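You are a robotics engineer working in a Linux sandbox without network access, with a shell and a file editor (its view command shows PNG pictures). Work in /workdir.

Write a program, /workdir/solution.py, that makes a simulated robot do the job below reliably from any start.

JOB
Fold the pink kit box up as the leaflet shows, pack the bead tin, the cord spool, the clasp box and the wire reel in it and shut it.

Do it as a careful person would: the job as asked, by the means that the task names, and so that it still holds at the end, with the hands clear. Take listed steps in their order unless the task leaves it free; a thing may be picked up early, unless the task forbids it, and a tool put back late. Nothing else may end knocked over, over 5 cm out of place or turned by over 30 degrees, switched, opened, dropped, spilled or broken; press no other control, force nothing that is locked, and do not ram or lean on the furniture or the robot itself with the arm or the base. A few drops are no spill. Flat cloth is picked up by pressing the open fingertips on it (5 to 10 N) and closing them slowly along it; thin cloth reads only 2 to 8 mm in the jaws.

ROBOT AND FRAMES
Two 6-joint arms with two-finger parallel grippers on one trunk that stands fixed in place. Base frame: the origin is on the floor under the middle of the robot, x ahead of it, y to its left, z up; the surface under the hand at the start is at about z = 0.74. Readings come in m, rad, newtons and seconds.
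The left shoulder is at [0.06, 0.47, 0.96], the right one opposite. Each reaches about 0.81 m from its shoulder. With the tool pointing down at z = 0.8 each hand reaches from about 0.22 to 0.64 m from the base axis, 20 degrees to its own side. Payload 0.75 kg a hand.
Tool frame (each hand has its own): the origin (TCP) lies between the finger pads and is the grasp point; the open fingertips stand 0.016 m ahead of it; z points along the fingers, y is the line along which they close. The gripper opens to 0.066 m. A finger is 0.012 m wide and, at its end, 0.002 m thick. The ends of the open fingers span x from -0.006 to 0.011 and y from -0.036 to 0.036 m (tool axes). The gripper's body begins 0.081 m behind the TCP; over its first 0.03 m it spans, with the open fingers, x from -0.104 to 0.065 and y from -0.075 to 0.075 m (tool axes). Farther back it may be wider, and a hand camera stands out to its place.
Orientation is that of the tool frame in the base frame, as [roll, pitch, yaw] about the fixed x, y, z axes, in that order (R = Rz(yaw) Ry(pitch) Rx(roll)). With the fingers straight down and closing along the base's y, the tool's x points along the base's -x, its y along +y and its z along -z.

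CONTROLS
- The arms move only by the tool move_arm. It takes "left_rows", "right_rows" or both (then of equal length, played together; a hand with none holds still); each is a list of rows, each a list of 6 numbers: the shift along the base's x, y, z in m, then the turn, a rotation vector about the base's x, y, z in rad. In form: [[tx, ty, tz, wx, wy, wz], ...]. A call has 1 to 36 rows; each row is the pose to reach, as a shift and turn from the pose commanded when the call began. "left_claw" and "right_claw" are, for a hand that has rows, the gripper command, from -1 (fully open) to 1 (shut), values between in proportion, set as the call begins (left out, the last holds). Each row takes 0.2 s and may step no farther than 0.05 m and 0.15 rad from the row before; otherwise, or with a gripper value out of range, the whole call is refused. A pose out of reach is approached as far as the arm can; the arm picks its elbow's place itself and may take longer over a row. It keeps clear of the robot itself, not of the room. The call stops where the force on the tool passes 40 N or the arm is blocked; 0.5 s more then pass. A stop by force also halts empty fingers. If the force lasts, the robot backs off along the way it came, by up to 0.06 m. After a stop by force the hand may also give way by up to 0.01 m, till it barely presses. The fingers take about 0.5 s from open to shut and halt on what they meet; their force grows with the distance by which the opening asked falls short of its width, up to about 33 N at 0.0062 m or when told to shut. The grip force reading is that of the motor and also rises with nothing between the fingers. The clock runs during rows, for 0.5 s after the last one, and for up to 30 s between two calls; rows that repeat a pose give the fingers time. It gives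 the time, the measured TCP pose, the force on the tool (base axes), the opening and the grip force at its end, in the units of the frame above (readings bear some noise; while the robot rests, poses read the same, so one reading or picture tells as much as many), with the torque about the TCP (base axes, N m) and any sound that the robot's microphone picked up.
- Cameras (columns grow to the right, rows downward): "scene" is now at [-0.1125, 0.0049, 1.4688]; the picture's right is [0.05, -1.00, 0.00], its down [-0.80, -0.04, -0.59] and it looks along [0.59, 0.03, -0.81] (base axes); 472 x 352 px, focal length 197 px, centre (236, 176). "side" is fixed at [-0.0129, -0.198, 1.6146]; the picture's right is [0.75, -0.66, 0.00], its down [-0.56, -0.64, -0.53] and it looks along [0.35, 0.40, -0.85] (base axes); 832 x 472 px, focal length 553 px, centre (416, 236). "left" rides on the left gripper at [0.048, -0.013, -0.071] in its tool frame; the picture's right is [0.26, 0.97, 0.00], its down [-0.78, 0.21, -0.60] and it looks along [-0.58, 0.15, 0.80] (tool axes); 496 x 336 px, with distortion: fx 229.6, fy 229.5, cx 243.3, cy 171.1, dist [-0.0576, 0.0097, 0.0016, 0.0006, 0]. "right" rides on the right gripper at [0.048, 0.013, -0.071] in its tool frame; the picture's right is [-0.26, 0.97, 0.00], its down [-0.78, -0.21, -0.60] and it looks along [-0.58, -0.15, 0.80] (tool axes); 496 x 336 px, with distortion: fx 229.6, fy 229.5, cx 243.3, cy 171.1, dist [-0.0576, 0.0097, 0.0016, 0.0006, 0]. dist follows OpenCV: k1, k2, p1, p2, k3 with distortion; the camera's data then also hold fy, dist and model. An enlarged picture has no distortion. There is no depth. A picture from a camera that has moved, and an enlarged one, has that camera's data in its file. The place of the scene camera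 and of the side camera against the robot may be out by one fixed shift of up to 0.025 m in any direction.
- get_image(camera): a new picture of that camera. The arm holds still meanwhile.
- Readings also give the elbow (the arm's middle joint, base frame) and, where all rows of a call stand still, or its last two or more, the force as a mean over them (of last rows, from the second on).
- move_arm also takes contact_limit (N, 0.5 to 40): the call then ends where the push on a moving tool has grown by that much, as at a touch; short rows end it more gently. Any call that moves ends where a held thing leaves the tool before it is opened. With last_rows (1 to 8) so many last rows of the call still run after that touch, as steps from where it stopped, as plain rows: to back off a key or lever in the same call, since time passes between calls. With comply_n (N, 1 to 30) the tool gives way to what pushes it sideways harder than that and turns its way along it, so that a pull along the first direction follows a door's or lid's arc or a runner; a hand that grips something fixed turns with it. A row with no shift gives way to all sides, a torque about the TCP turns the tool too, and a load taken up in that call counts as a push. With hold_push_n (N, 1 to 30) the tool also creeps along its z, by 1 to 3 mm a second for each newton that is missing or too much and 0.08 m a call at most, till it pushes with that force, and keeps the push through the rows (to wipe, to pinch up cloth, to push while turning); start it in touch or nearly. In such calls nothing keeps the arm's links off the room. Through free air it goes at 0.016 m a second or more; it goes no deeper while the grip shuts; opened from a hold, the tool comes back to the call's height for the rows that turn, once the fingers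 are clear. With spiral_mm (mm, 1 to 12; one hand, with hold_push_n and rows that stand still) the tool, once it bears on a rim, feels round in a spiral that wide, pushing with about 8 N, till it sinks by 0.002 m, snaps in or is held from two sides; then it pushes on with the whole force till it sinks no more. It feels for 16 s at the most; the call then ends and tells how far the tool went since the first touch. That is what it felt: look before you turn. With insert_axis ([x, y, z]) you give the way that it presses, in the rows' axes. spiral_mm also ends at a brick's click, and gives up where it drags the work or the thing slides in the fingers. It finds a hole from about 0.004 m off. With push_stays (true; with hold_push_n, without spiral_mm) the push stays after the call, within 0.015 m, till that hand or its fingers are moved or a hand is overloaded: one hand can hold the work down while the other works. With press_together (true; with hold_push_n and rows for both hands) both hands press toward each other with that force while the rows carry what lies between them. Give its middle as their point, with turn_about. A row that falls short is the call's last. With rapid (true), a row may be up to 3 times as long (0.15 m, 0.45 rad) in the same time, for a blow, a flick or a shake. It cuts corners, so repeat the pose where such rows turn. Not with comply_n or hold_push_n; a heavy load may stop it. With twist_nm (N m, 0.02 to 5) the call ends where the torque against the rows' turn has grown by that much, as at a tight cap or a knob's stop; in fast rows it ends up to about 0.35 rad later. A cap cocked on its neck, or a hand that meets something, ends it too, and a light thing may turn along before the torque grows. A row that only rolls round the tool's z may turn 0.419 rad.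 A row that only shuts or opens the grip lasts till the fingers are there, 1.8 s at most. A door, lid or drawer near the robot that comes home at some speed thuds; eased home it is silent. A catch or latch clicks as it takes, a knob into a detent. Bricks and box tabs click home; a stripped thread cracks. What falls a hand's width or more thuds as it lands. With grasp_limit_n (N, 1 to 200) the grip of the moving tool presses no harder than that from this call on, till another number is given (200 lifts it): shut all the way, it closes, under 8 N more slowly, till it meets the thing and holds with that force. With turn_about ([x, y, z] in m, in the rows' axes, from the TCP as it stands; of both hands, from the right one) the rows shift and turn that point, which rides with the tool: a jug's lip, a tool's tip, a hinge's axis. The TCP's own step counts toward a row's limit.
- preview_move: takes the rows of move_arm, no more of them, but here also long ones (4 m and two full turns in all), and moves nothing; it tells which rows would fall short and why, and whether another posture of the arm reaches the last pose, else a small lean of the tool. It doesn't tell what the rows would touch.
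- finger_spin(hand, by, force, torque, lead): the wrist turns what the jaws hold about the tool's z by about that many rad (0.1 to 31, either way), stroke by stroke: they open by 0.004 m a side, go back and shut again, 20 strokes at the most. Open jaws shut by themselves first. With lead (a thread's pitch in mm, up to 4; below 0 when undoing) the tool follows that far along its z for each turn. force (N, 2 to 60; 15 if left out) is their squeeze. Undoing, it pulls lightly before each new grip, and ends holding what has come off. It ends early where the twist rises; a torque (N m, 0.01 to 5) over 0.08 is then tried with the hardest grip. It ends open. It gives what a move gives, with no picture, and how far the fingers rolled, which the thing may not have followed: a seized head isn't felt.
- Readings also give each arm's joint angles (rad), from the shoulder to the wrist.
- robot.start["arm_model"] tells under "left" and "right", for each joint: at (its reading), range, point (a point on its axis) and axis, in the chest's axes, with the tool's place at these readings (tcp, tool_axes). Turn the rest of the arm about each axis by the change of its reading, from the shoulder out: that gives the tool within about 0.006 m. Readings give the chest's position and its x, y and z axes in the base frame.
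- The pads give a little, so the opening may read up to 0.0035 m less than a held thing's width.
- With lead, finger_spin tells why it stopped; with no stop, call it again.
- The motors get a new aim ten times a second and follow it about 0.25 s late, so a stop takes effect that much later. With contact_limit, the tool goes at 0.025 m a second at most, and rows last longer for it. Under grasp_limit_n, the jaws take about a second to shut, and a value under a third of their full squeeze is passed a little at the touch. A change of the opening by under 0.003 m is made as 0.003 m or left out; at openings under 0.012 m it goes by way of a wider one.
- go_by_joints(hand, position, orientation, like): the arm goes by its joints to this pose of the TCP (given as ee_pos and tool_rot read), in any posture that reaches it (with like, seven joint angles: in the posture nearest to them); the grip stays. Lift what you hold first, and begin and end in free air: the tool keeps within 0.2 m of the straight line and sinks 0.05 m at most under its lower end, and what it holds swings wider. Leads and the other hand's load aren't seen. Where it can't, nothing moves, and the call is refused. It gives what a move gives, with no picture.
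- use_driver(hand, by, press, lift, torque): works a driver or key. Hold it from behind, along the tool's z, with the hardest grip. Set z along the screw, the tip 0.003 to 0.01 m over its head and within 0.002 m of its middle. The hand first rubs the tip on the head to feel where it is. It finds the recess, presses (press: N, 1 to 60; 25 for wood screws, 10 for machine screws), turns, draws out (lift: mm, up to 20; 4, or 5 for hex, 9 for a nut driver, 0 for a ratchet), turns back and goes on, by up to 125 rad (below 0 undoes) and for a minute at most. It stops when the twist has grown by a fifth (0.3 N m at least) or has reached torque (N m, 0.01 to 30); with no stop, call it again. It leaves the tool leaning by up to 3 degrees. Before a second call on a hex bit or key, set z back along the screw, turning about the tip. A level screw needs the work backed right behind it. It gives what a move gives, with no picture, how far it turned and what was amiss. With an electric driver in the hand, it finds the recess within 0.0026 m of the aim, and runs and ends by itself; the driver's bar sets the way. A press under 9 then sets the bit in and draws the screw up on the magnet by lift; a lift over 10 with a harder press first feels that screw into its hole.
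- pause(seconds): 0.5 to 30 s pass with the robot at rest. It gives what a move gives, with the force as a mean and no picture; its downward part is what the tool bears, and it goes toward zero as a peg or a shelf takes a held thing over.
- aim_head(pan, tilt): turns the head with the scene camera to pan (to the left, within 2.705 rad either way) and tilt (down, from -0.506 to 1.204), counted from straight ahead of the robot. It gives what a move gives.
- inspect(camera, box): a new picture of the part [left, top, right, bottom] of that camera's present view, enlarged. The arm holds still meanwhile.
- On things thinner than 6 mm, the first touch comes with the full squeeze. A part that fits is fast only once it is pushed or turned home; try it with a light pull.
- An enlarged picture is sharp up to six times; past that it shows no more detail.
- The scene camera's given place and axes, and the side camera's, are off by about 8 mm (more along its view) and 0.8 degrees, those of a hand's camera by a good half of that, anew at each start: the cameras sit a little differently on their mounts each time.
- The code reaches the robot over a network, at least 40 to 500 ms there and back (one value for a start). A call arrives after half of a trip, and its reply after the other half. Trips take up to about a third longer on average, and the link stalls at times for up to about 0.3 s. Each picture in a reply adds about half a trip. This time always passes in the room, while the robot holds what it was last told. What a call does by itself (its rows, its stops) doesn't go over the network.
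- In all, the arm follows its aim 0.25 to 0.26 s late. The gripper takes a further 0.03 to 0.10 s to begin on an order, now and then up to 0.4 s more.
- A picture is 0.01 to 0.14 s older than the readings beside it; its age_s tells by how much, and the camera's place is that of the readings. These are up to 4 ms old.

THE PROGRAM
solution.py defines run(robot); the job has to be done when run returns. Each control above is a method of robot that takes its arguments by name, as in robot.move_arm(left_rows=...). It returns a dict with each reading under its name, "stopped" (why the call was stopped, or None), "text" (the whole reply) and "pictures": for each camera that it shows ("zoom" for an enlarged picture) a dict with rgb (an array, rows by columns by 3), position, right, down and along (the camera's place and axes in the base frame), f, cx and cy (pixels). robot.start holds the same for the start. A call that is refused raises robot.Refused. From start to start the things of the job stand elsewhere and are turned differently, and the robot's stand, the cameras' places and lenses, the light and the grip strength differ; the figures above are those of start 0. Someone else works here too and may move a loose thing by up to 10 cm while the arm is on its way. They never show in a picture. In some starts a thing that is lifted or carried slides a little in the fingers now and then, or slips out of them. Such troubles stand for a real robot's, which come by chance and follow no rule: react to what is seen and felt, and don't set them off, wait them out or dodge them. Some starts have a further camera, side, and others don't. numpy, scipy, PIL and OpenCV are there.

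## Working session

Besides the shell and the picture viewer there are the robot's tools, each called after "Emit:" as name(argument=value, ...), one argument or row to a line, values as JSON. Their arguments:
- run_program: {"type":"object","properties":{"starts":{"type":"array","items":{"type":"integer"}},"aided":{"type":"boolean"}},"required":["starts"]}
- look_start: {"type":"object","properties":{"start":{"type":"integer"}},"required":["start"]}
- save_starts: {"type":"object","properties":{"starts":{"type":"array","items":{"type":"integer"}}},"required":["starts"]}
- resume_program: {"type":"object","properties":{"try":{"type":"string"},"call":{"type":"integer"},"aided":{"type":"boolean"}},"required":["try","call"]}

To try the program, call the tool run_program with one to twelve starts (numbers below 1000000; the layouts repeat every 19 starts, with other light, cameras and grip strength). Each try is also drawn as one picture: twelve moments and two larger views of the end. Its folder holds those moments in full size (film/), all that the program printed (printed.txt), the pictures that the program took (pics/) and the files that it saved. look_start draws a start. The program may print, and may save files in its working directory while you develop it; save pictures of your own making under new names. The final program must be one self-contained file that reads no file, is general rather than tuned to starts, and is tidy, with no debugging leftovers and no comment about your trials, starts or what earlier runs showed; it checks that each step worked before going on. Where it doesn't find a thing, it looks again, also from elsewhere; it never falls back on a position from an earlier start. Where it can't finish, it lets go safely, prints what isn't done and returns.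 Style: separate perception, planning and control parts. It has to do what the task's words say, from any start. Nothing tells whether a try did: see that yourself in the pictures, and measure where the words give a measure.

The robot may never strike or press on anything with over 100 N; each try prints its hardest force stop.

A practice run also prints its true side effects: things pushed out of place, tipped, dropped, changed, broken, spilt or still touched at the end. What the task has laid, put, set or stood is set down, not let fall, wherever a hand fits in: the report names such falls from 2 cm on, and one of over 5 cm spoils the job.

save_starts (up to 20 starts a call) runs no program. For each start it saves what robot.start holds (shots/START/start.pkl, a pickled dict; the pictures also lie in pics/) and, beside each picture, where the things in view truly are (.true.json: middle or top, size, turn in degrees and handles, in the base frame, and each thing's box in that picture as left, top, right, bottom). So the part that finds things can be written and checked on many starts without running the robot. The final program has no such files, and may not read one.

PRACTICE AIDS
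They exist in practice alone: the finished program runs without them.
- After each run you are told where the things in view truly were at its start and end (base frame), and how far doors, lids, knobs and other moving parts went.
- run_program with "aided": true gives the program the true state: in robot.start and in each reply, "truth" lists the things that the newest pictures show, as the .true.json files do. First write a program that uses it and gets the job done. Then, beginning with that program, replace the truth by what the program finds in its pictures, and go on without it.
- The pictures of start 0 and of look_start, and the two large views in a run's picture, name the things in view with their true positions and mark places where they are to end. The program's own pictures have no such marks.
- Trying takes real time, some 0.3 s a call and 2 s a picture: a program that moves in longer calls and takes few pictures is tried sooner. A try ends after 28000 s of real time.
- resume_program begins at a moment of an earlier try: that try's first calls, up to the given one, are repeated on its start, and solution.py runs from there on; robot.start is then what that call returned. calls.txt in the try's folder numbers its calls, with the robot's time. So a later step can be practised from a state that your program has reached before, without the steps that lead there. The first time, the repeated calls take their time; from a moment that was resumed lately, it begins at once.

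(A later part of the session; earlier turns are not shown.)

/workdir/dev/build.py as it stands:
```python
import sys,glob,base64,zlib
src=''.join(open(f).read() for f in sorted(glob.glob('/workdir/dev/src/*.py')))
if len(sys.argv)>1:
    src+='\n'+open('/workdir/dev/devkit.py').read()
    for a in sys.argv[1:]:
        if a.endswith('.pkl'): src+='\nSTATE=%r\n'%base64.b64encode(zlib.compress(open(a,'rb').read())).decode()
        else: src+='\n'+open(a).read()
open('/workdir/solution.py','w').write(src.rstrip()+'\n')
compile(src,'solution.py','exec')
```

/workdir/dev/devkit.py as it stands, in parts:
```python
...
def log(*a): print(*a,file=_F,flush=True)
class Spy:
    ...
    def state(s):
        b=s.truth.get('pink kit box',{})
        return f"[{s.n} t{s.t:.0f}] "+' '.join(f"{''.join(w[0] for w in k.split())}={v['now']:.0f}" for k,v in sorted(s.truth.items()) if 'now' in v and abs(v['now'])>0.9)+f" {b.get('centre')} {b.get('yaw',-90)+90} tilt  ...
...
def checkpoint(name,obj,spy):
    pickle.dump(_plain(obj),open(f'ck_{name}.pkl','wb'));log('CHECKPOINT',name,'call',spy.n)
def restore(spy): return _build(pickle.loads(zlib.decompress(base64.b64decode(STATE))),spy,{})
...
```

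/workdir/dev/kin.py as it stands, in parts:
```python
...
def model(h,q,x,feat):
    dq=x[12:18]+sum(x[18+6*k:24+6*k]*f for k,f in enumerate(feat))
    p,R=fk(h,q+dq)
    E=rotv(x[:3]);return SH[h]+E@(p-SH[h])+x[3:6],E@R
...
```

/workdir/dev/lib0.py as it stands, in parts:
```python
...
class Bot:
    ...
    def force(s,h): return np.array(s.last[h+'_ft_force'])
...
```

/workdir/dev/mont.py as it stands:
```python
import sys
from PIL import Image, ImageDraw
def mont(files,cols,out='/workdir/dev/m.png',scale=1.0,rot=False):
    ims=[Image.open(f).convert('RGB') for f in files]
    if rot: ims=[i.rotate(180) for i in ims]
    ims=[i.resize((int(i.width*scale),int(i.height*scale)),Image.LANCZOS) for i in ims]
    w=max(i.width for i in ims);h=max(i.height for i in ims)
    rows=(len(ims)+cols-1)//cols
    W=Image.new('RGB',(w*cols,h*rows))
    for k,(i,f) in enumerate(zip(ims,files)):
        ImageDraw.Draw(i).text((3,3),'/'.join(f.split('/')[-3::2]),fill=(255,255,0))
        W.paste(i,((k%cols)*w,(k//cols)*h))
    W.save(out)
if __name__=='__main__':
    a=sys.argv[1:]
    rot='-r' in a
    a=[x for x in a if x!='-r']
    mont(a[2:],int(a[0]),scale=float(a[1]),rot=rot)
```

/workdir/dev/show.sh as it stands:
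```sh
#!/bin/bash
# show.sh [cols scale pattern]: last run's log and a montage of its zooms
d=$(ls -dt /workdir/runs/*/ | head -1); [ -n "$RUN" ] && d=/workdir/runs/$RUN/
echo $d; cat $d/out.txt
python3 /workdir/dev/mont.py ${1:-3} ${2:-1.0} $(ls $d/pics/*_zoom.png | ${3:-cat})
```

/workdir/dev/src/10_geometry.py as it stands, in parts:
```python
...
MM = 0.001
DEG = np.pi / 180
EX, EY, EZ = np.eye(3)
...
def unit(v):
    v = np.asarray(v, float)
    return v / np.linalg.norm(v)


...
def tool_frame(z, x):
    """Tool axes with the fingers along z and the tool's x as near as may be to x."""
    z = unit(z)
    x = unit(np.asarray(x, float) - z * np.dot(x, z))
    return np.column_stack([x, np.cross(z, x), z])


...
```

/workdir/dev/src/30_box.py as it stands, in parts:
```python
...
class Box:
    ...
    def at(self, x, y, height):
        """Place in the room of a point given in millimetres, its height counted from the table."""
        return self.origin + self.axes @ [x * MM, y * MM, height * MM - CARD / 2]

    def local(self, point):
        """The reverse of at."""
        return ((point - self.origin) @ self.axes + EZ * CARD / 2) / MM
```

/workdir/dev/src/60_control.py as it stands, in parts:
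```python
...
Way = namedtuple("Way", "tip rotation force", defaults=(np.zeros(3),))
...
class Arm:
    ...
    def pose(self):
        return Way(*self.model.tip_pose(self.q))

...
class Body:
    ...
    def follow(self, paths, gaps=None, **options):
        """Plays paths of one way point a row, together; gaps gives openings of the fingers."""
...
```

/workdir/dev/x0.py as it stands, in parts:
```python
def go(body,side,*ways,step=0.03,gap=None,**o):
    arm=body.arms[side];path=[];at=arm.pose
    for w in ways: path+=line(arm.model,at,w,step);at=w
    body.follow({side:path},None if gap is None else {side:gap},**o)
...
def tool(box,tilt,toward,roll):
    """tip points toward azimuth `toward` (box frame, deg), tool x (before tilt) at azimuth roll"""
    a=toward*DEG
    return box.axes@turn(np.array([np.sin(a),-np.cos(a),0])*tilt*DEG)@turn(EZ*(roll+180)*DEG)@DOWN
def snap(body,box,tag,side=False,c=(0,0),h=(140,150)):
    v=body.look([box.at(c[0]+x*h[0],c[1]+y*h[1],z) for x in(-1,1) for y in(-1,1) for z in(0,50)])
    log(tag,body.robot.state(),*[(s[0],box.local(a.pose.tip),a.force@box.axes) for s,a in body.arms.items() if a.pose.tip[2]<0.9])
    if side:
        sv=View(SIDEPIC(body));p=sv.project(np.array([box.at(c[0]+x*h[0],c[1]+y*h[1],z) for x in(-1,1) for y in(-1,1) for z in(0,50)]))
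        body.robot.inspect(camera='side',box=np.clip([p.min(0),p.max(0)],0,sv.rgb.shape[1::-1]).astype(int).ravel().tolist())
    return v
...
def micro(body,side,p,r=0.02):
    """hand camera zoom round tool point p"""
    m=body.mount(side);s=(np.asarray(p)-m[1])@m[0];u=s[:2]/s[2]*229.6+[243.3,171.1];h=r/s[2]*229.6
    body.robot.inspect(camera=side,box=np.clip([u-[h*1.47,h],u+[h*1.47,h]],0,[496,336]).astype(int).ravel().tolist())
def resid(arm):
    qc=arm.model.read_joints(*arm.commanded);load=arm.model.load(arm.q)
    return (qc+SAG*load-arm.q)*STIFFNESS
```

Emit:
resume_program(
  try="010_start4",
  call=59,
  aided=true,
)

```text
start 4: the program ran to its end; ended at 195 s after 34 calls; force stops 0; side effects: kit box is still touched; picture: runs/014_start4/film.png
truly, at the start (base frame, m): pink kit box middle [0.353, -0.049, 0.741], turned -80.0 degrees; bead tin middle [0.499, -0.306, 0.759], turned -88.0 degrees; pink kit box inside top [0.354, -0.048, 0.743], turned -80.0 degrees; cord spool middle [0.495, -0.226, 0.759], turned -88.0 degrees; clasp box middle [0.415, -0.229, 0.759], turned -88.0 degrees; wire reel middle [0.419, -0.309, 0.758], turned -88.0 degrees; goods board middle [0.457, -0.268, 0.745], turned -88.0 degrees; pink kit box left front ear middle [0.237, 0.043, 0.741], turned to -0.0 degrees (shut 90.0, open 0.0); pink kit box left side middle [0.333, 0.06, 0.741], turned to 0.0 degrees (shut 90.0, open 0.0); pink kit box front wall middle [0.259, -0.065, 0.741], turned to -0.0 degrees (shut 90.0, open 0.0); pink kit box wall top middle [0.232, -0.07, 0.741], turned to -0.0 degrees (shut 90.0, open 0.0); pink kit box inner wall middle [0.206, -0.075, 0.741], turned to -0.0 degrees (shut 90.0, open 0.0); pink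 kit box left back ear middle [0.426, 0.076, 0.741], turned to 0.0 degrees (shut 90.0, open 0.0); pink kit box back wall middle [0.446, -0.032, 0.741], turned to -0.0 degrees (shut 90.0, open 0.0); pink kit box right front ear middle [0.276, -0.174, 0.741], turned to -0.0 degrees (shut 90.0, open 0.0); pink kit box right side middle [0.372, -0.157, 0.741], turned to 0.0 degrees (shut 90.0, open 0.0)
truly, at the end (base frame, m): pink kit box middle [0.354, -0.046, 0.741], turned -80.0 degrees; bead tin middle [0.499, -0.306, 0.759], turned -88.0 degrees; pink kit box inside top [0.356, -0.045, 0.743], turned -80.0 degrees; cord spool middle [0.495, -0.226, 0.759], turned -88.0 degrees; clasp box middle [0.415, -0.229, 0.759], turned -88.0 degrees; wire reel middle [0.419, -0.309, 0.758], turned -88.0 degrees; pink kit box left side middle [0.335, 0.063, 0.742], turned to 0.4 degrees (shut 90.0, open 0.0); pink kit box right side middle [0.374, -0.154, 0.742], turned to 0.0 degrees (shut 90.0, open 0.0); pink kit box front wall middle [0.261, -0.062, 0.742], turned to 0.0 degrees (shut 90.0, open 0.0); pink kit box left back ear middle [0.428, 0.079, 0.742], turned to 0.0 degrees (shut 90.0, open 0.0); pink kit box back wall middle [0.448, -0.029, 0.741], turned to 0.0 degrees (shut 90.0, open 0.0); pink kit box left front ear middle [0.239, 0.045, 0.742], turned to -0.0 degrees (shut 90.0, open 0.0); pink kit box right front ear middle [0.278, -0.171, 0.742], turned to 0.0 degrees (shut 90.0, open 0.0); pink kit box right back ear middle [0.467, -0.137, 0.742], turned to 0.0 degrees (shut 90.0, open 0.0); pink kit box wall top middle [0.234, -0.067, 0.742], turned to -0.0 degrees (shut 90.0, open 0.0); pink kit box inner wall middle [0.208, -0.072, 0.742], turned to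 -0.0 degrees (shut 90.0, open 0.0)
truly, parts that move: pink kit box left front ear turns from 90 (shut) to 0 (open) degrees: -0 at the start, -0 to -0 on the way, -0 at the end; pink kit box left side turns from 90 (shut) to 0 (open) degrees: 0 at the start, 0 to 5.8 on the way, 0.4 at the end; pink kit box front wall turns from 90 (shut) to 0 (open) degrees: -0 at the start, -0 to -0 on the way, 0 at the end; pink kit box wall top turns from 90 (shut) to 0 (open) degrees: -0 at the start, -0 to -0 on the way, -0 at the end; pink kit box inner wall turns from 90 (shut) to 0 (open) degrees: -0 at the start, -0 to -0 on the way, -0 at the end; pink kit box left back ear turns from 90 (shut) to 0 (open) degrees: 0 at the start, 0 to 0 on the way, 0 at the end; pink kit box back wall turns from 90 (shut) to 0 (open) degrees: -0 at the start, -0 to -0 on the way, 0 at the end; pink kit box right front ear turns from 90 (shut) to 0 (open) degrees: -0 at the start, -0 to -0 on the way, 0 at the end
```

```bash
cd /workdir; dev/show.sh 4 0.7
```

```text
/workdir/runs/014_start4/
[  1.5 -41.5   6.9] [-1.8 -3.3 20. ]
CHECKPOINT ready call 62
land [  1.2 136.9   2.6] [-1.9  4.9  8.1] [-0.6  5.8  0.5 -0.7 -0.1  0.1] 0.0 [0.335, 0.063, 0.741]
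push [ -0.5 134.3   2.7] [-1.1  5.1  3.9] [-1.   4.5 -4.  -0.2  0.3  0. ] -0.0 [0.335, 0.063, 0.741]
3 [  0.1 134.    3.8] [ 1.5  1.5 -4. ] [-0.8 -6.4 -1.7  0.2  0.3 -0.1] 0.0 [0.335, 0.063, 0.741]
8 [ -1.7 132.9  10.7] [ 2.4 -2.4 -4.3] [-0.6 -3.5  0.9  0.7 -0.4 -0.2] -0.0 [0.335, 0.063, 0.741]
land [  1.3 137.2   2.6] [-1.9  2.8  4.5] [ 0.1  6.1 -2.9 -0.2  0.3  0.1] -0.0 [0.335, 0.063, 0.741]
push [ -2.5 134.4   2.8] [-2.4  8.5  5. ] [-1.5  4.4 -6.5 -0.   0.3 -0.1] 0.0 [0.335, 0.063, 0.741]
3 [ -0.6 133.9   3.2] [ 0.7  3.9 -4.3] [-0.9 -7.3 -3.3  0.5  0.6 -0.2] 0.1 [0.335, 0.063, 0.742]
8 [ -2.7 131.2  10.8] [ 1.6 -1.7 -3.9] [-0.5 -4.5  0.4 -0.2 -0.2 -0. ] 0.2 [0.335, 0.063, 0.742]
land [  0.8 136.7   2.8] [-2.3  3.9  5.6] [ 0.1  5.7 -2.2 -0.8 -0.4  0.2] 0.2 [0.335, 0.063, 0.742]
push [ -1.7 133.9   2.8] [-0.6 10.3  3.8] [-2.3  3.4 -6.7 -0.4  1.1 -0. ] 0.1 [0.335, 0.063, 0.742]
3 [ -0.6 133.4   3.6] [ 2.3  5.3 -5.7] [-1.5 -7.8 -3.4 -0.5  1.3 -0. ] 0.3 [0.335, 0.063, 0.742]
8 [ -0.9 133.4   9.6] [ 3.9 -0.4 -5.6] [-1.7 -5.1 -0.3  0.2  0.8 -0.1] 4.6 [0.335, 0.063, 0.743]
22 [-10.2 123.2  22. ] [ 1.1  1.2 -2.6] [-0.4 -4.5 -3.5  1.2  0.1 -0.2] 0.4 [0.335, 0.063, 0.742]
rel [  1.3 140.1  23.6] [ 2.4 -3.3 -3.5] [ 0.3 -4.2  3.  -0.4  0.6  0.2] 0.4 [0.335, 0.063, 0.742]
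CHECKPOINT up call 93
```

View /workdir/dev/m.png

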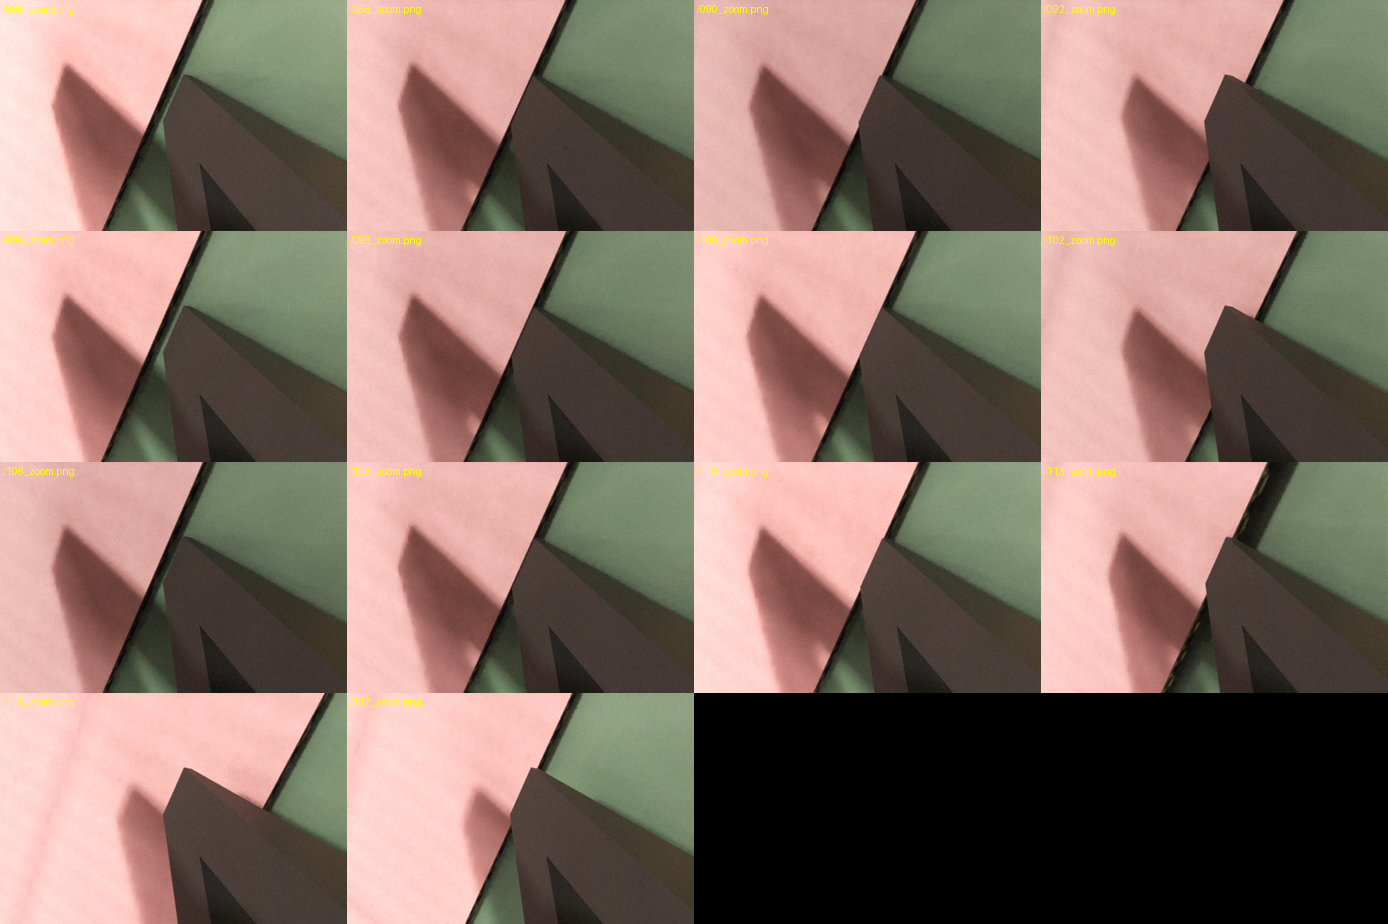

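```bash
cd /workdir; cat > dev/x.py <<'E'
def main(robot):
    body,box=restore(robot)
    L=body.arms['left'];H=body.arms['right']
    tilt=25
    R=tool(box,tilt,-90,180)
    off=R@[0,0.020,0]
    def w(y,z,f=(0,0)): return Way(box.at(0,y,z)-off,R,box.axes@np.array([0,*f]))
    def where(): return box.local(L.pose.tip+off),L.force@box.axes,resid(L)
    def see(tag): micro(body,'left',[0.003,0.02,0.0165]);log(tag,*where(),robot.state());return robot.truth.get('left side',{}).get('now',0)
    def arc(a,r,f):
        a*=DEG
        return w(87.3+r*np.cos(a),z0+r*np.sin(a),(-f*np.cos(a),-f*np.sin(a)))
    for F in(6,10,15):
        go(body,'left',w(137,20));go(body,'left',w(137,4),step=0.005)
        go(body,'left',w(137,1.5,(0,-1)),step=0.001);see('land')
        z0=where()[0][2]
        body.follow({'left':[w(136,z0,(-1,-2)),w(135,z0,(-F/2,-1)),w(134.3,z0,(-F,-0.5))]+[arc(a,47,F) for a in(4,14,28,42)]})
        if see(42)>10:
            see('again')
            body.follow({'left':[arc(42,47,0),arc(42,58,0)]});see('rel')
            robot.pause(seconds=10);snap(body,box,'later',True)
            checkpoint('up',(body,box),robot)
            break
E
python3 dev/build.py dev/x0.py dev/x.py runs/014_start4/ck_ready.pkl
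```

```text
(no output)
```

Emit:
resume_program(
  try="014_start4",
  call=62,
  aided=true,
)

```text
start 4: the program ran to its end; ended at 182 s after 18 calls; force stops 0; side effects: kit box is still touched; picture: runs/015_start4/film.png
truly, at the start (base frame, m): pink kit box middle [0.353, -0.049, 0.741], turned -80.0 degrees; bead tin middle [0.499, -0.306, 0.759], turned -88.0 degrees; pink kit box inside top [0.354, -0.048, 0.743], turned -80.0 degrees; cord spool middle [0.495, -0.226, 0.759], turned -88.0 degrees; clasp box middle [0.415, -0.229, 0.759], turned -88.0 degrees; wire reel middle [0.419, -0.309, 0.758], turned -88.0 degrees; goods board middle [0.457, -0.268, 0.745], turned -88.0 degrees; pink kit box left front ear middle [0.237, 0.043, 0.741], turned to -0.0 degrees (shut 90.0, open 0.0); pink kit box left side middle [0.333, 0.06, 0.741], turned to 0.0 degrees (shut 90.0, open 0.0); pink kit box front wall middle [0.259, -0.065, 0.741], turned to -0.0 degrees (shut 90.0, open 0.0); pink kit box wall top middle [0.232, -0.07, 0.741], turned to -0.0 degrees (shut 90.0, open 0.0); pink kit box inner wall middle [0.206, -0.075, 0.741], turned to -0.0 degrees (shut 90.0, open 0.0); pink kit box left back ear middle [0.426, 0.076, 0.741], turned to 0.0 degrees (shut 90.0, open 0.0); pink kit box back wall middle [0.446, -0.032, 0.741], turned to -0.0 degrees (shut 90.0, open 0.0); pink kit box right front ear middle [0.276, -0.174, 0.741], turned to -0.0 degrees (shut 90.0, open 0.0); pink kit box right side middle [0.372, -0.157, 0.741], turned to 0.0 degrees (shut 90.0, open 0.0)
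truly, at the end (base frame, m): pink kit box middle [0.354, -0.046, 0.741], turned -80.0 degrees; bead tin middle [0.499, -0.306, 0.759], turned -88.0 degrees; pink kit box inside top [0.356, -0.045, 0.743], turned -80.0 degrees; cord spool middle [0.495, -0.226, 0.759], turned -88.0 degrees; clasp box middle [0.415, -0.229, 0.759], turned -88.0 degrees; wire reel middle [0.419, -0.309, 0.758], turned -88.0 degrees; pink kit box left side middle [0.335, 0.063, 0.742], turned to 0.2 degrees (shut 90.0, open 0.0); pink kit box right side middle [0.374, -0.154, 0.742], turned to 0.0 degrees (shut 90.0, open 0.0); pink kit box left front ear middle [0.239, 0.046, 0.742], turned to 0.0 degrees (shut 90.0, open 0.0); pink kit box front wall middle [0.26, -0.062, 0.742], turned to 0.0 degrees (shut 90.0, open 0.0); pink kit box back wall middle [0.448, -0.029, 0.741], turned to 0.0 degrees (shut 90.0, open 0.0); pink kit box right front ear middle [0.278, -0.171, 0.742], turned to -0.0 degrees (shut 90.0, open 0.0); pink kit box right back ear middle [0.467, -0.137, 0.742], turned to 0.0 degrees (shut 90.0, open 0.0); pink kit box left back ear middle [0.428, 0.079, 0.742], turned to 0.0 degrees (shut 90.0, open 0.0); pink kit box wall top middle [0.234, -0.067, 0.742], turned to -0.0 degrees (shut 90.0, open 0.0); pink kit box inner wall middle [0.208, -0.072, 0.742], turned to -0.0 degrees (shut 90.0, open 0.0)
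truly, parts that move: pink kit box left front ear turns from 90 (shut) to 0 (open) degrees: -0 at the start, -0 to -0 on the way, 0 at the end; pink kit box left side turns from 90 (shut) to 0 (open) degrees: 0 at the start, 0 to 0.8 on the way, 0.2 at the end; pink kit box front wall turns from 90 (shut) to 0 (open) degrees: -0 at the start, -0 to -0 on the way, 0 at the end; pink kit box wall top turns from 90 (shut) to 0 (open) degrees: -0 at the start, -0 to -0 on the way, -0 at the end; pink kit box inner wall turns from 90 (shut) to 0 (open) degrees: -0 at the start, -0 to -0 on the way, -0 at the end; pink kit box left back ear turns from 90 (shut) to 0 (open) degrees: 0 at the start, 0 to 0 on the way, 0 at the end; pink kit box back wall turns from 90 (shut) to 0 (open) degrees: -0 at the start, -0 to -0 on the way, 0 at the end; pink kit box right front ear turns from 90 (shut) to 0 (open) degrees: -0 at the start, -0 to -0 on the way, -0 at the end
```

```bash
cd /workdir; dev/show.sh 4 0.6
```

```text
/workdir/runs/015_start4/
land [  0.1 135.9   2.2] [ 1.7 -0.2  8.3] [-0.4  5.5  2.5  1.2  0.5 -0.2] [66 t161]  [0.354, -0.046, 0.741] 10.0 tilt 0
42 [ -4.3 119.8  31.6] [-0.7  0.8 -2. ] [-0.5 -5.3 -3.5  0.1  0.8 -0.1] [68 t164]  [0.354, -0.046, 0.741] 10.0 tilt 0
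land [  0.7 137.5   2.3] [-1.6  3.7  4. ] [-0.4  6.2 -3.8 -0.1  0.   0.1] [72 t170]  [0.354, -0.046, 0.741] 10.0 tilt 0
42 [ -8.5 118.   31.7] [ 0.1  0.9 -2.7] [-0.4 -4.4 -3.8 -0.   0.7 -0. ] [74 t173]  [0.354, -0.046, 0.741] 10.0 tilt 0
land [ -0.4 138.2   2.2] [-2.   4.3  6.3] [-0.6  6.3  0.5 -0.2 -0.9  0. ] [78 t178]  [0.354, -0.046, 0.741] 10.0 tilt 0
42 [-14.2 115.3  31.2] [ 0.6  0.4 -2.7] [-0.2 -3.7 -4.7  0.3  1.  -0.1] [80 t181]  [0.354, -0.046, 0.741] 10.0 tilt 0
```

```bash
cd /workdir; cat > dev/x.py <<'E'
def main(robot):
    body,box=restore(robot)
    L=body.arms['left'];H=body.arms['right']
    tilt=40
    R=tool(box,tilt,-90,180)
    off=R@[0,0.020,0]
    def w(x,y,z,f=(0,0)): return Way(box.at(x,y,z)-off,R,box.axes@np.array([0,*f]))
    def where(): return box.local(L.pose.tip+off),L.force@box.axes,resid(L)
    def see(tag): micro(body,'left',[0.003,0.02,0.0165],0.014);log(tag,*where(),robot.state());return robot.truth.get('left back ear',{}).get('now',0)
    F=10;X=98
    go(body,'left',w(X,136,20));go(body,'left',w(X,136,4),step=0.005)
    go(body,'left',w(X,136,1.5,(0,-1)),step=0.001);see('land')
    z0=where()[0][2]
    body.follow({'left':[w(X,135,z0,(-1,-2)),w(X,134,z0,(-F/2,-1)),w(X,132.7,z0,(-F,-0.5))]});see('push')
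    for dz in(2,4,6,8,12,16):
        body.follow({'left':[w(68+np.sqrt(30**2-dz**2),132.7,z0+dz,(-F,0))]})
        if see(dz)<2 and dz>5: break
    go(body,'left',w(X,145,20));see('rel')
    # friction: slide tangentially on the floor, then on the table
    for p in(box.at(0,60,0),box.at(0,180,0)):
        rad=unit((p-L.model.shoulder)*[1,1,0]);tan=np.cross(EZ,rad);R=tool_frame(-EZ+0.3*rad,tan)
        go(body,'left',Way(p+0.03*EZ,R),gap=0);go(body,'left',Way(p+0.002*EZ,R),step=0.005);p=L.pose.tip
        for s in(0,0.02,0.04,0.06):
            body.follow({'left':[Way(p+tan*s*k,R,-10*EZ) for k in(.7,.8,.9,1)]});log(s,(L.pose.tip-p)@np.c_[rad,tan,EZ]/MM,L.force@np.c_[rad,tan,EZ],resid(L))
        go(body,'left',Way(L.pose.tip+0.03*EZ,R))
    snap(body,box,'end')
E
python3 dev/build.py dev/x0.py dev/x.py runs/014_start4/ck_ready.pkl
```

```text
(no output)
```

Emit:
resume_program(
  try="014_start4",
  call=62,
  aided=true,
)

```text
start 4: the program ran to its end; ended at 188 s after 21 calls; force stops 0; side effects: kit box is still touched; picture: runs/016_start4/film.png
truly, at the start (base frame, m): pink kit box middle [0.353, -0.049, 0.741], turned -80.0 degrees; bead tin middle [0.499, -0.306, 0.759], turned -88.0 degrees; pink kit box inside top [0.354, -0.048, 0.743], turned -80.0 degrees; cord spool middle [0.495, -0.226, 0.759], turned -88.0 degrees; clasp box middle [0.415, -0.229, 0.759], turned -88.0 degrees; wire reel middle [0.419, -0.309, 0.758], turned -88.0 degrees; goods board middle [0.457, -0.268, 0.745], turned -88.0 degrees; pink kit box left front ear middle [0.237, 0.043, 0.741], turned to -0.0 degrees (shut 90.0, open 0.0); pink kit box left side middle [0.333, 0.06, 0.741], turned to 0.0 degrees (shut 90.0, open 0.0);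 pink kit box front wall middle [0.259, -0.065, 0.741], turned to -0.0 degrees (shut 90.0, open 0.0); pink kit box wall top middle [0.232, -0.07, 0.741], turned to -0.0 degrees (shut 90.0, open 0.0); pink kit box inner wall middle [0.206, -0.075, 0.741], turned to -0.0 degrees (shut 90.0, open 0.0); pink kit box left back ear middle [0.426, 0.076, 0.741], turned to 0.0 degrees (shut 90.0, open 0.0); pink kit box back wall middle [0.446, -0.032, 0.741], turned to -0.0 degrees (shut 90.0, open 0.0); pink kit box right front ear middle [0.276, -0.174, 0.741], turned to -0.0 degrees (shut 90.0, open 0.0); pink kit box right side middle [0.372, -0.157, 0.741], turned to 0.0 degrees (shut 90.0, open 0.0)
truly, at the end (base frame, m): pink kit box middle [0.356, -0.045, 0.741], turned -81.0 degrees; bead tin middle [0.499, -0.306, 0.759], turned -88.0 degrees; pink kit box inside top [0.357, -0.045, 0.743], turned -81.0 degrees; cord spool middle [0.495, -0.226, 0.759], turned -88.0 degrees; clasp box middle [0.415, -0.229, 0.759], turned -88.0 degrees; wire reel middle [0.419, -0.309, 0.758], turned -88.0 degrees; pink kit box left side middle [0.338, 0.063, 0.742], turned to 0.9 degrees (shut 90.0, open 0.0); pink kit box right side middle [0.373, -0.154, 0.742], turned to 0.0 degrees (shut 90.0, open 0.0); pink kit box left back ear middle [0.432, 0.078, 0.742], turned to 1.0 degrees (shut 90.0, open 0.0); pink kit box back wall middle [0.45, -0.03, 0.742], turned to 0.0 degrees (shut 90.0, open 0.0); pink kit box front wall middle [0.262, -0.06, 0.742], turned to 0.0 degrees (shut 90.0, open 0.0); pink kit box right front ear middle [0.277, -0.169, 0.742], turned to 0.0 degrees (shut 90.0, open 0.0); pink kit box right back ear middle [0.467, -0.139, 0.742], turned to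 0.0 degrees (shut 90.0, open 0.0); pink kit box wall top middle [0.235, -0.065, 0.742], turned to -0.0 degrees (shut 90.0, open 0.0); pink kit box left front ear middle [0.242, 0.048, 0.742], turned to 0.0 degrees (shut 90.0, open 0.0); pink kit box inner wall middle [0.209, -0.069, 0.742], turned to -0.0 degrees (shut 90.0, open 0.0)
truly, parts that move: pink kit box left front ear turns from 90 (shut) to 0 (open) degrees: -0 at the start, -0 to -0 on the way, 0 at the end; pink kit box left side turns from 90 (shut) to 0 (open) degrees: 0 at the start, 0 to 2.8 on the way, 0.9 at the end; pink kit box front wall turns from 90 (shut) to 0 (open) degrees: -0 at the start, -0 to -0 on the way, 0 at the end; pink kit box wall top turns from 90 (shut) to 0 (open) degrees: -0 at the start, -0 to -0 on the way, -0 at the end; pink kit box inner wall turns from 90 (shut) to 0 (open) degrees: -0 at the start, -0 to -0 on the way, -0 at the end; pink kit box left back ear turns from 90 (shut) to 0 (open) degrees: 0 at the start, 0 to 1 on the way, 1 at the end; pink kit box back wall turns from 90 (shut) to 0 (open) degrees: -0 at the start, -0 to -0 on the way, 0 at the end; pink kit box right front ear turns from 90 (shut) to 0 (open) degrees: -0 at the start, -0 to -0 on the way, 0 at the end
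EXC
```

```bash
cd /workdir; dev/show.sh 4 0.6
```

```text
/workdir/runs/016_start4/
land [ 98.6 135.    1.9] [0.1 0.8 5.1] [-0.5  4.8  2.7 -0.1 -0.5  0.1] [66 t162]  [0.354, -0.046, 0.741] 10.0 tilt 0
push [ 95.4 131.5   2.3] [-4.2 11.9  6.5] [-3.2  4.5 -6.8 -0.2  0.4 -0.2] [68 t164]  [0.354, -0.046, 0.741] 10.0 tilt 0
2 [ 95.1 130.6   3. ] [ 3.2  5.1 -2.9] [-2.3 -5.9 -5.6  0.1  0.2 -0.2] [70 t166]  [0.355, -0.046, 0.741] 10.0 tilt 0
4 [ 95.  129.9   6.4] [ 3.2  2.1 -4.6] [-2.2 -6.6 -1.9 -0.   0.1 -0.2] [72 t168] ls=3 [0.355, -0.046, 0.741] 9.0 tilt 0
6 [ 86.  122.5  11.5] [ 1.9 -3.5 -3.8] [-0.5 -4.6  1.1  0.2  0.2 -0.1] [74 t170] lbe=1 [0.355, -0.046, 0.741] 9.0 tilt 0
rel [ 99.2 146.7  19.8] [ 4.1 -3.7 -3.7] [ 0.1 -4.5  2.4  0.1  0.2 -0. ] [76 t172] lbe=1 [0.355, -0.046, 0.741] 9.0 tilt 0
0 [ 0.9  0.1 -0. ] [-2.9  0.3  6.2] [-0.1  8.9  2.5 -0.1  0.4 -0. ]
0.02 [ 0.3  1.5 -0.1] [ 2.7 -5.7  5.6] [3.1 4.4 5.9 0.3 0.2 0. ]
0.04 [-1.  21.8 -0. ] [-1.8 -4.9  6.5] [ 2.9  8.4 -0.6  0.8  0.1 -0. ]
0.06 [ 1.  38.6 -0.1] [-4.3 -7.2  8.4] [ 3.5 10.7 -0.6  0.2  0.5  0.1]
Traceback (most recent call last):
  File "solution.py", line 599, in run
    try: main(Spy(robot))
         ~~~~^^^^^^^^^^^^
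  File "solution.py", line 671, in main
    go(body,'left',Way(L.pose.tip+0.03*EZ,R))
    ~~^^^^^^^^^^^^^^^^^^^^^^^^^^^^^^^^^^^^^^^
  File "solution.py", line 605, in go
    body.follow({side:path},None if gap is None else {side:gap},**o)
    ~~~~~~~~~~~^^^^^^^^^^^^^^^^^^^^^^^^^^^^^^^^^^^^^^^^^^^^^^^^^^^^^
  File "solution.py", line 523, in follow
    reply = self.robot.move_arm(**call)
  File "solution.py", line 566, in g
    s.n+=1;r=f(**kw);s.t=r.get('t',s.t)
             ~^^^^^^
Refused: row 1 steps farther than a row can; nothing moved
```

View /workdir/dev/m.png

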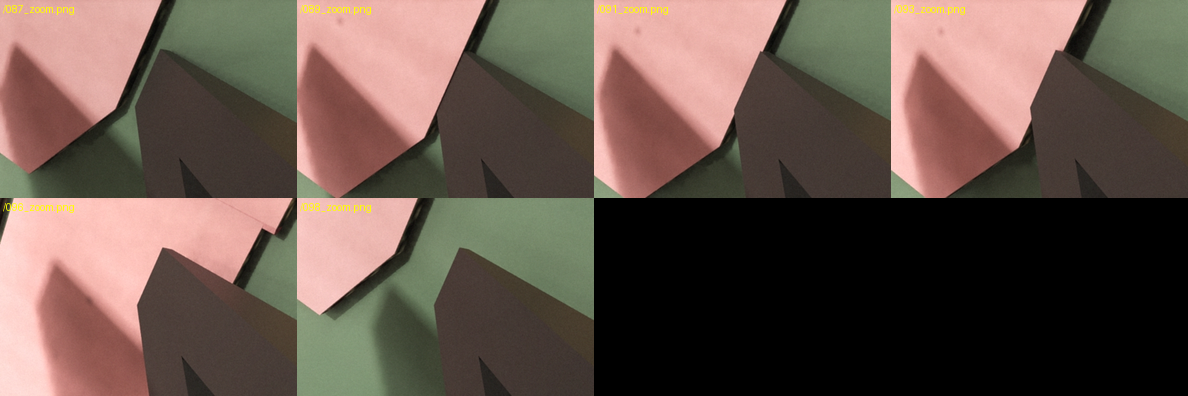

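```bash
cd /workdir; cat > dev/x.py <<'E'
def main(robot):
    body,box=restore(robot)
    L=body.arms['left'];H=body.arms['right']
    for tilt,F in((12,6),(12,10),(30,10),(50,10)):
        R=tool(box,tilt,-90,180)
        off=R@[0,0.020,0]
        def w(y,z,f=(0,0)): return Way(box.at(0,y,z)-off,R,box.axes@np.array([0,*f]))
        def where(): return box.local(L.pose.tip+off),L.force@box.axes,resid(L)
        def see(tag): micro(body,'left',[0.003,0.02,0.0165],0.014);a=robot.truth.get('left side',{}).get('now',0);log(tag,*where(),a);return a
        def arc(a,r,f):
            a*=DEG
            return w(87.3+r*np.cos(a),z0+r*np.sin(a),(-f*np.cos(a),-f*np.sin(a)))
        go(body,'left',w(137,20),step=0.015);go(body,'left',w(137,4),step=0.005)
        go(body,'left',w(137,1.,(0,-1)),step=0.001);log(tilt,F,*where())
        z0=where()[0][2]
        body.follow({'left':[w(136,z0,(-1,-2)),w(135,z0,(-F/2,-1)),w(134.3,z0,(-F,-0.5))]});see('push')
        body.follow({'left':[arc(a,47,F) for a in(10,25)]})
        if see(25)>10:
            see('again')
            body.follow({'left':[arc(25,47,0),arc(25,58,0)]});see('rel')
            robot.pause(seconds=10);snap(body,box,'later',True)
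            checkpoint('up',(body,box),robot)
            break
E
python3 dev/build.py dev/x0.py dev/x.py runs/014_start4/ck_ready.pkl
```

```text
(no output)
```

Emit:
resume_program(
  try="014_start4",
  call=62,
  aided=true,
)

```text
start 4: the program ran to its end; ended at 194 s after 28 calls; force stops 0; side effects: kit box is still touched; picture: runs/017_start4/film.png
truly, at the start (base frame, m): pink kit box middle [0.353, -0.049, 0.741], turned -80.0 degrees; bead tin middle [0.499, -0.306, 0.759], turned -88.0 degrees; pink kit box inside top [0.354, -0.048, 0.743], turned -80.0 degrees; cord spool middle [0.495, -0.226, 0.759], turned -88.0 degrees; clasp box middle [0.415, -0.229, 0.759], turned -88.0 degrees; wire reel middle [0.419, -0.309, 0.758], turned -88.0 degrees; goods board middle [0.457, -0.268, 0.745], turned -88.0 degrees; pink kit box left front ear middle [0.237, 0.043, 0.741], turned to -0.0 degrees (shut 90.0, open 0.0); pink kit box left side middle [0.333, 0.06, 0.741], turned to 0.0 degrees (shut 90.0, open 0.0); pink kit box front wall middle [0.259, -0.065, 0.741], turned to -0.0 degrees (shut 90.0, open 0.0); pink kit box wall top middle [0.232, -0.07, 0.741], turned to -0.0 degrees (shut 90.0, open 0.0); pink kit box inner wall middle [0.206, -0.075, 0.741], turned to -0.0 degrees (shut 90.0, open 0.0); pink kit box left back ear middle [0.426, 0.076, 0.741], turned to 0.0 degrees (shut 90.0, open 0.0); pink kit box back wall middle [0.446, -0.032, 0.741], turned to -0.0 degrees (shut 90.0, open 0.0); pink kit box right front ear middle [0.276, -0.174, 0.741], turned to -0.0 degrees (shut 90.0, open 0.0); pink kit box right side middle [0.372, -0.157, 0.741], turned to 0.0 degrees (shut 90.0, open 0.0)
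truly, at the end (base frame, m): pink kit box middle [0.354, -0.046, 0.741], turned -80.0 degrees; bead tin middle [0.499, -0.306, 0.759], turned -88.0 degrees; pink kit box inside top [0.356, -0.045, 0.743], turned -80.0 degrees; cord spool middle [0.495, -0.226, 0.759], turned -88.0 degrees; clasp box middle [0.415, -0.229, 0.759], turned -88.0 degrees; wire reel middle [0.419, -0.309, 0.758], turned -88.0 degrees; pink kit box left side middle [0.335, 0.063, 0.742], turned to 0.6 degrees (shut 90.0, open 0.0); pink kit box right side middle [0.374, -0.154, 0.742], turned to 0.0 degrees (shut 90.0, open 0.0); pink kit box left front ear middle [0.239, 0.046, 0.742], turned to 0.0 degrees (shut 90.0, open 0.0); pink kit box front wall middle [0.26, -0.062, 0.742], turned to 0.0 degrees (shut 90.0, open 0.0); pink kit box back wall middle [0.448, -0.029, 0.741], turned to 0.0 degrees (shut 90.0, open 0.0); pink kit box left back ear middle [0.428, 0.079, 0.742], turned to 0.0 degrees (shut 90.0, open 0.0); pink kit box right front ear middle [0.278, -0.171, 0.742], turned to -0.0 degrees (shut 90.0, open 0.0); pink kit box right back ear middle [0.467, -0.137, 0.742], turned to 0.0 degrees (shut 90.0, open 0.0); pink kit box wall top middle [0.234, -0.067, 0.742], turned to -0.0 degrees (shut 90.0, open 0.0); pink kit box inner wall middle [0.208, -0.072, 0.742], turned to -0.0 degrees (shut 90.0, open 0.0)
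truly, parts that move: pink kit box left front ear turns from 90 (shut) to 0 (open) degrees: -0 at the start, -0 to -0 on the way, 0 at the end; pink kit box left side turns from 90 (shut) to 0 (open) degrees: 0 at the start, 0 to 1.3 on the way, 0.6 at the end; pink kit box front wall turns from 90 (shut) to 0 (open) degrees: -0 at the start, -0 to -0 on the way, 0 at the end; pink kit box wall top turns from 90 (shut) to 0 (open) degrees: -0 at the start, -0 to -0 on the way, -0 at the end; pink kit box inner wall turns from 90 (shut) to 0 (open) degrees: -0 at the start, -0 to -0 on the way, -0 at the end; pink kit box left back ear turns from 90 (shut) to 0 (open) degrees: 0 at the start, 0 to 0 on the way, 0 at the end; pink kit box back wall turns from 90 (shut) to 0 (open) degrees: -0 at the start, -0 to -0 on the way, 0 at the end; pink kit box right front ear turns from 90 (shut) to 0 (open) degrees: -0 at the start, -0 to -0 on the way, -0 at the end
```

```bash
cd /workdir; dev/show.sh 4 0.6
```

```text
/workdir/runs/017_start4/
12 6 [  0.  135.3   1.7] [ 0.3 -0.   3.3] [-0.3  5.3  1.1  0.3 -0.1 -0.1]
push [ -1.1 134.    2.2] [-2.5  8.7  0.7] [-1.4  4.9 -6.1 -0.6 -0.6  0. ] 0.0
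25 [ -7.1 125.6  23.3] [ 1.   0.7 -3.6] [-0.2 -2.  -7.7 -0.1  1.2  0. ] 0.2
12 10 [ -1.1 138.5   1.5] [-2.7  6.5  3.6] [-0.5  6.6 -4.3  0.1 -0.7 -0. ]
push [ -0.8 133.6   2. ] [-0.9 10.5  4.3] [-2.3  3.6 -6.3 -0.8 -1.6 -0. ] -0.0
25 [-10.1 120.   23.2] [-0.6  0.4 -3.1] [-0.3 -4.1 -4.3  0.1  0.9 -0.1] 0.0
30 10 [  0.4 138.5   2.4] [-3.5  7.9  7.5] [-0.5  7.3 -3.2 -1.2 -0.5  0.2]
push [ -3.3 134.    2.6] [-1.8  9.8  2.3] [-2.   4.1 -7.4 -1.4 -0.1  0.1] 0.0
25 [-11.4 123.3  24.5] [ 0.2  0.1 -2.2] [-0.2 -2.3 -5.6  0.4  0.7 -0.1] 1.3
50 10 [  1.3 137.3   2.7] [-1.6  5.1  6.5] [-0.7  6.5 -3.3 -0.2 -0.   0.1]
push [ -1.5 134.4   3. ] [-2.5 12.4  6.6] [-2.5  3.6 -7.6  0.3  0.6 -0.1] 1.0
25 [-11.5 123.   23.8] [ 0.6  0.8 -3.8] [-0.5 -4.8 -3.9  0.6 -1.2 -0.2] 0.6
```

View /workdir/dev/m.png

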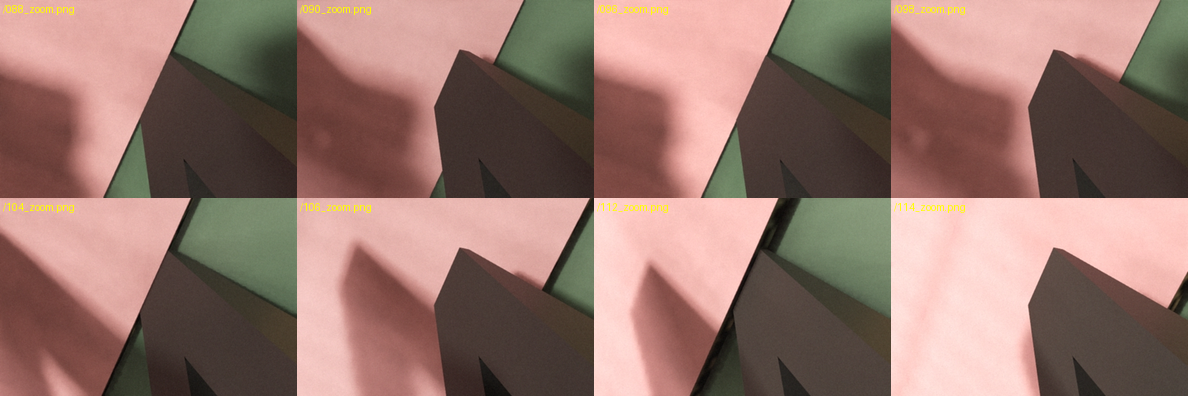

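```bash
cd /workdir; cat > dev/x.py <<'E'
def main(robot):
    body,box=restore(robot)
    L=body.arms['left'];H=body.arms['right']
    body.follow({'right':[H.pose._replace(force=-f*EZ) for f in(28,32,36)]});log(box.local(H.pose.tip),H.force)
    for tilt,F,X,Y in((30,4,215,121),(30,18,0,133.6)):
        R=tool(box,tilt,-90,180)
        off=R@[0,0.020,0]
        def w(y,z,f=(0,0)): return Way(box.at(X,Y+y,z)-off,R,box.axes@np.array([0,*f]))
        def where(): return box.local(L.pose.tip+off),L.force@box.axes,resid(L)
        def see(tag): micro(body,'left',[0.003,0.02,0.0165],0.014);log(tag,*where(),robot.state());return max(t.get('now',0) for t in robot.truth.values())
        go(body,'left',w(4,20),step=0.015);go(body,'left',w(4,4),step=0.005)
        go(body,'left',w(4,1.,(0,-1)),step=0.001);log(tilt,F,*where(),L.q)
        z0=where()[0][2]
        body.follow({'left':[w(2.5,z0,(-1,-2)),w(1.5,z0,(-F/3,-1.5)),w(1,z0,(-F*2/3,-1)),w(0,z0,(-F,-1))]});see('push')
        y0=where()[0][1]-Y
        for dz in(2,4,7,10,14,18):
            a=np.arcsin(dz/47) if X==0 else 0
            body.follow({'left':[w(y0-47*(1-np.cos(a)),z0+dz-k,(-F*np.cos(a),-F*np.sin(a))) for k in(1,0)]})
            if see(dz)<1.5 and dz>5: break
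        body.follow({'left':[w(0,z0+dz,(-F/2,0)),w(0,z0+dz),w(8,z0+dz)]});see('rel')
    snap(body,box,'end')
    checkpoint('up',(body,box),robot)
E
python3 dev/build.py dev/x0.py dev/x.py runs/014_start4/ck_ready.pkl
```

```text
(no output)
```

Emit:
resume_program(
  try="014_start4",
  call=62,
  aided=true,
)

```text
start 4: the program ran to its end; ended at 196 s after 28 calls; force stops 0; side effects: kit box is still touched; picture: runs/018_start4/film.png
truly, at the start (base frame, m): pink kit box middle [0.353, -0.049, 0.741], turned -80.0 degrees; bead tin middle [0.499, -0.306, 0.759], turned -88.0 degrees; pink kit box inside top [0.354, -0.048, 0.743], turned -80.0 degrees; cord spool middle [0.495, -0.226, 0.759], turned -88.0 degrees; clasp box middle [0.415, -0.229, 0.759], turned -88.0 degrees; wire reel middle [0.419, -0.309, 0.758], turned -88.0 degrees; goods board middle [0.457, -0.268, 0.745], turned -88.0 degrees; pink kit box left front ear middle [0.237, 0.043, 0.741], turned to -0.0 degrees (shut 90.0, open 0.0); pink kit box left side middle [0.333, 0.06, 0.741], turned to 0.0 degrees (shut 90.0, open 0.0); pink kit box front wall middle [0.259, -0.065, 0.741], turned to -0.0 degrees (shut 90.0, open 0.0); pink kit box wall top middle [0.232, -0.07, 0.741], turned to -0.0 degrees (shut 90.0, open 0.0); pink kit box inner wall middle [0.206, -0.075, 0.741], turned to -0.0 degrees (shut 90.0, open 0.0); pink kit box left back ear middle [0.426, 0.076, 0.741], turned to 0.0 degrees (shut 90.0, open 0.0); pink kit box back wall middle [0.446, -0.032, 0.741], turned to -0.0 degrees (shut 90.0, open 0.0); pink kit box right front ear middle [0.276, -0.174, 0.741], turned to -0.0 degrees (shut 90.0, open 0.0); pink kit box right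 side middle [0.372, -0.157, 0.741], turned to 0.0 degrees (shut 90.0, open 0.0)
truly, at the end (base frame, m): pink kit box middle [0.355, -0.046, 0.741], turned -80.0 degrees; bead tin middle [0.499, -0.306, 0.759], turned -88.0 degrees; pink kit box inside top [0.356, -0.046, 0.743], turned -80.0 degrees; cord spool middle [0.495, -0.226, 0.759], turned -88.0 degrees; clasp box middle [0.415, -0.229, 0.759], turned -88.0 degrees; wire reel middle [0.419, -0.309, 0.758], turned -88.0 degrees; pink kit box left side middle [0.336, 0.063, 0.742], turned to 0.8 degrees (shut 90.0, open 0.0); pink kit box right side middle [0.373, -0.154, 0.742], turned to 0.0 degrees (shut 90.0, open 0.0); pink kit box left back ear middle [0.429, 0.079, 0.742], turned to 0.0 degrees (shut 90.0, open 0.0); pink kit box left front ear middle [0.24, 0.046, 0.742], turned to 0.0 degrees (shut 90.0, open 0.0); pink kit box front wall middle [0.261, -0.062, 0.742], turned to 0.0 degrees (shut 90.0, open 0.0); pink kit box back wall middle [0.449, -0.03, 0.741], turned to 0.0 degrees (shut 90.0, open 0.0); pink kit box right front ear middle [0.277, -0.171, 0.742], turned to -0.0 degrees (shut 90.0, open 0.0); pink kit box right back ear middle [0.467, -0.138, 0.742], turned to 0.0 degrees (shut 90.0, open 0.0); pink kit box wall top middle [0.234, -0.067, 0.742], turned to -0.0 degrees (shut 90.0, open 0.0); pink kit box inner wall middle [0.208, -0.071, 0.742], turned to -0.0 degrees (shut 90.0, open 0.0)
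truly, parts that move: pink kit box left front ear turns from 90 (shut) to 0 (open) degrees: -0 at the start, -0 to -0 on the way, 0 at the end; pink kit box left side turns from 90 (shut) to 0 (open) degrees: 0 at the start, 0 to 0.8 on the way, 0.8 at the end; pink kit box front wall turns from 90 (shut) to 0 (open) degrees: -0 at the start, -0 to -0 on the way, 0 at the end; pink kit box wall top turns from 90 (shut) to 0 (open) degrees: -0 at the start, -0 to -0 on the way, -0 at the end; pink kit box inner wall turns from 90 (shut) to 0 (open) degrees: -0 at the start, -0 to -0 on the way, -0 at the end; pink kit box left back ear turns from 90 (shut) to 0 (open) degrees: 0 at the start, 0 to 0 on the way, 0 at the end; pink kit box back wall turns from 90 (shut) to 0 (open) degrees: -0 at the start, -0 to 0.2 on the way, 0 at the end; pink kit box right front ear turns from 90 (shut) to 0 (open) degrees: -0 at the start, -0 to -0 on the way, -0 at the end
```

```bash
cd /workdir; dev/show.sh 5 0.6
```

```text
/workdir/runs/018_start4/
[  1.5 -41.4   6.8] [-2.2 -3.  25.8]
30 4 [215.4 125.2   1.1] [-6.   4.   4.3] [-0.6  6.5  3.1  0.1 -0.1 -0. ] [-0.5  1.   1.1 -0.6  0.8 -0.3]
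push [213.4 121.5   1.1] [-7.4  9.2  3.6] [-2.   6.8 -4.7 -0.7 -0.4 -0. ] [68 t168]  [0.354, -0.046, 0.741] 10.0 tilt 0
2 [214.3 120.2   1.5] [ 1.8  1.9 -2.1] [-1.3 -4.3 -0.6 -1.  -0.4  0. ] [70 t170]  [0.354, -0.046, 0.741] 10.0 tilt 0
4 [212.6 118.8   5.4] [ 7.8 -5.2 -3.3] [-0.9 -6.7  3.1 -0.3 -0.3 -0. ] [72 t172]  [0.355, -0.046, 0.741] 10.0 tilt 0
7 [209.  116.2   8.2] [ 5.2 -3.2 -3.1] [-0.3 -6.9  3.7 -0.2 -0.7 -0. ] [74 t174]  [0.355, -0.046, 0.741] 10.0 tilt 0
rel [216.1 129.1   8.9] [ 8.5 -6.4 -3. ] [ 0.4 -5.9  4.6 -0.3 -0.4  0.1] [76 t176]  [0.355, -0.046, 0.741] 10.0 tilt 0
30 18 [ -0.1 137.5   2.6] [-3.   5.9  5.3] [-0.1  6.8 -2.9 -1.2 -0.3  0.2] [-0.8  0.6  1.9 -1.1  0.3 -0. ]
push [ -4.6 133.1   3. ] [ 0.3 14.4  3.2] [ -3.6   3.4 -11.1  -1.2   0.1   0. ] [81 t186]  [0.355, -0.046, 0.741] 10.0 tilt 0
2 [ -4.6 133.    3. ] [-0.1 12.4 -2. ] [-2.7 -4.8 -9.9 -1.4  0.   0.1] [83 t188]  [0.355, -0.046, 0.741] 10.0 tilt 0
4 [ -4.6 132.6   3.7] [ 1.5 11.3 -4.2] [-2.7 -9.  -9.4 -0.4  0.1 -0.1] [85 t190]  [0.355, -0.046, 0.741] 10.0 tilt 0
7 [ -6.3 126.7  11.9] [ 1.3  0.3 -3.4] [-1.9 -5.8 -5.5 -1.6 -0.1  0.2] [87 t192]  [0.355, -0.046, 0.741] 10.0 tilt 0
rel [  0.1 141.7   9.5] [ 2.4 -3.4 -3.4] [ 0.5 -4.9  4.6 -1.6 -0.6  0.3] [89 t194]  [0.355, -0.046, 0.741] 10.0 tilt 0
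end [90 t194]  [0.355, -0.046, 0.741] 10.0 tilt 0 ('l', array([  0.1, 124.4,  19.5]), array([ 2.4, -3.4, -3.4])) ('r', array([  1.9, -41.6,   6.9]), array([-3.4, -5.5, 27.3]))
CHECKPOINT up call 90
```

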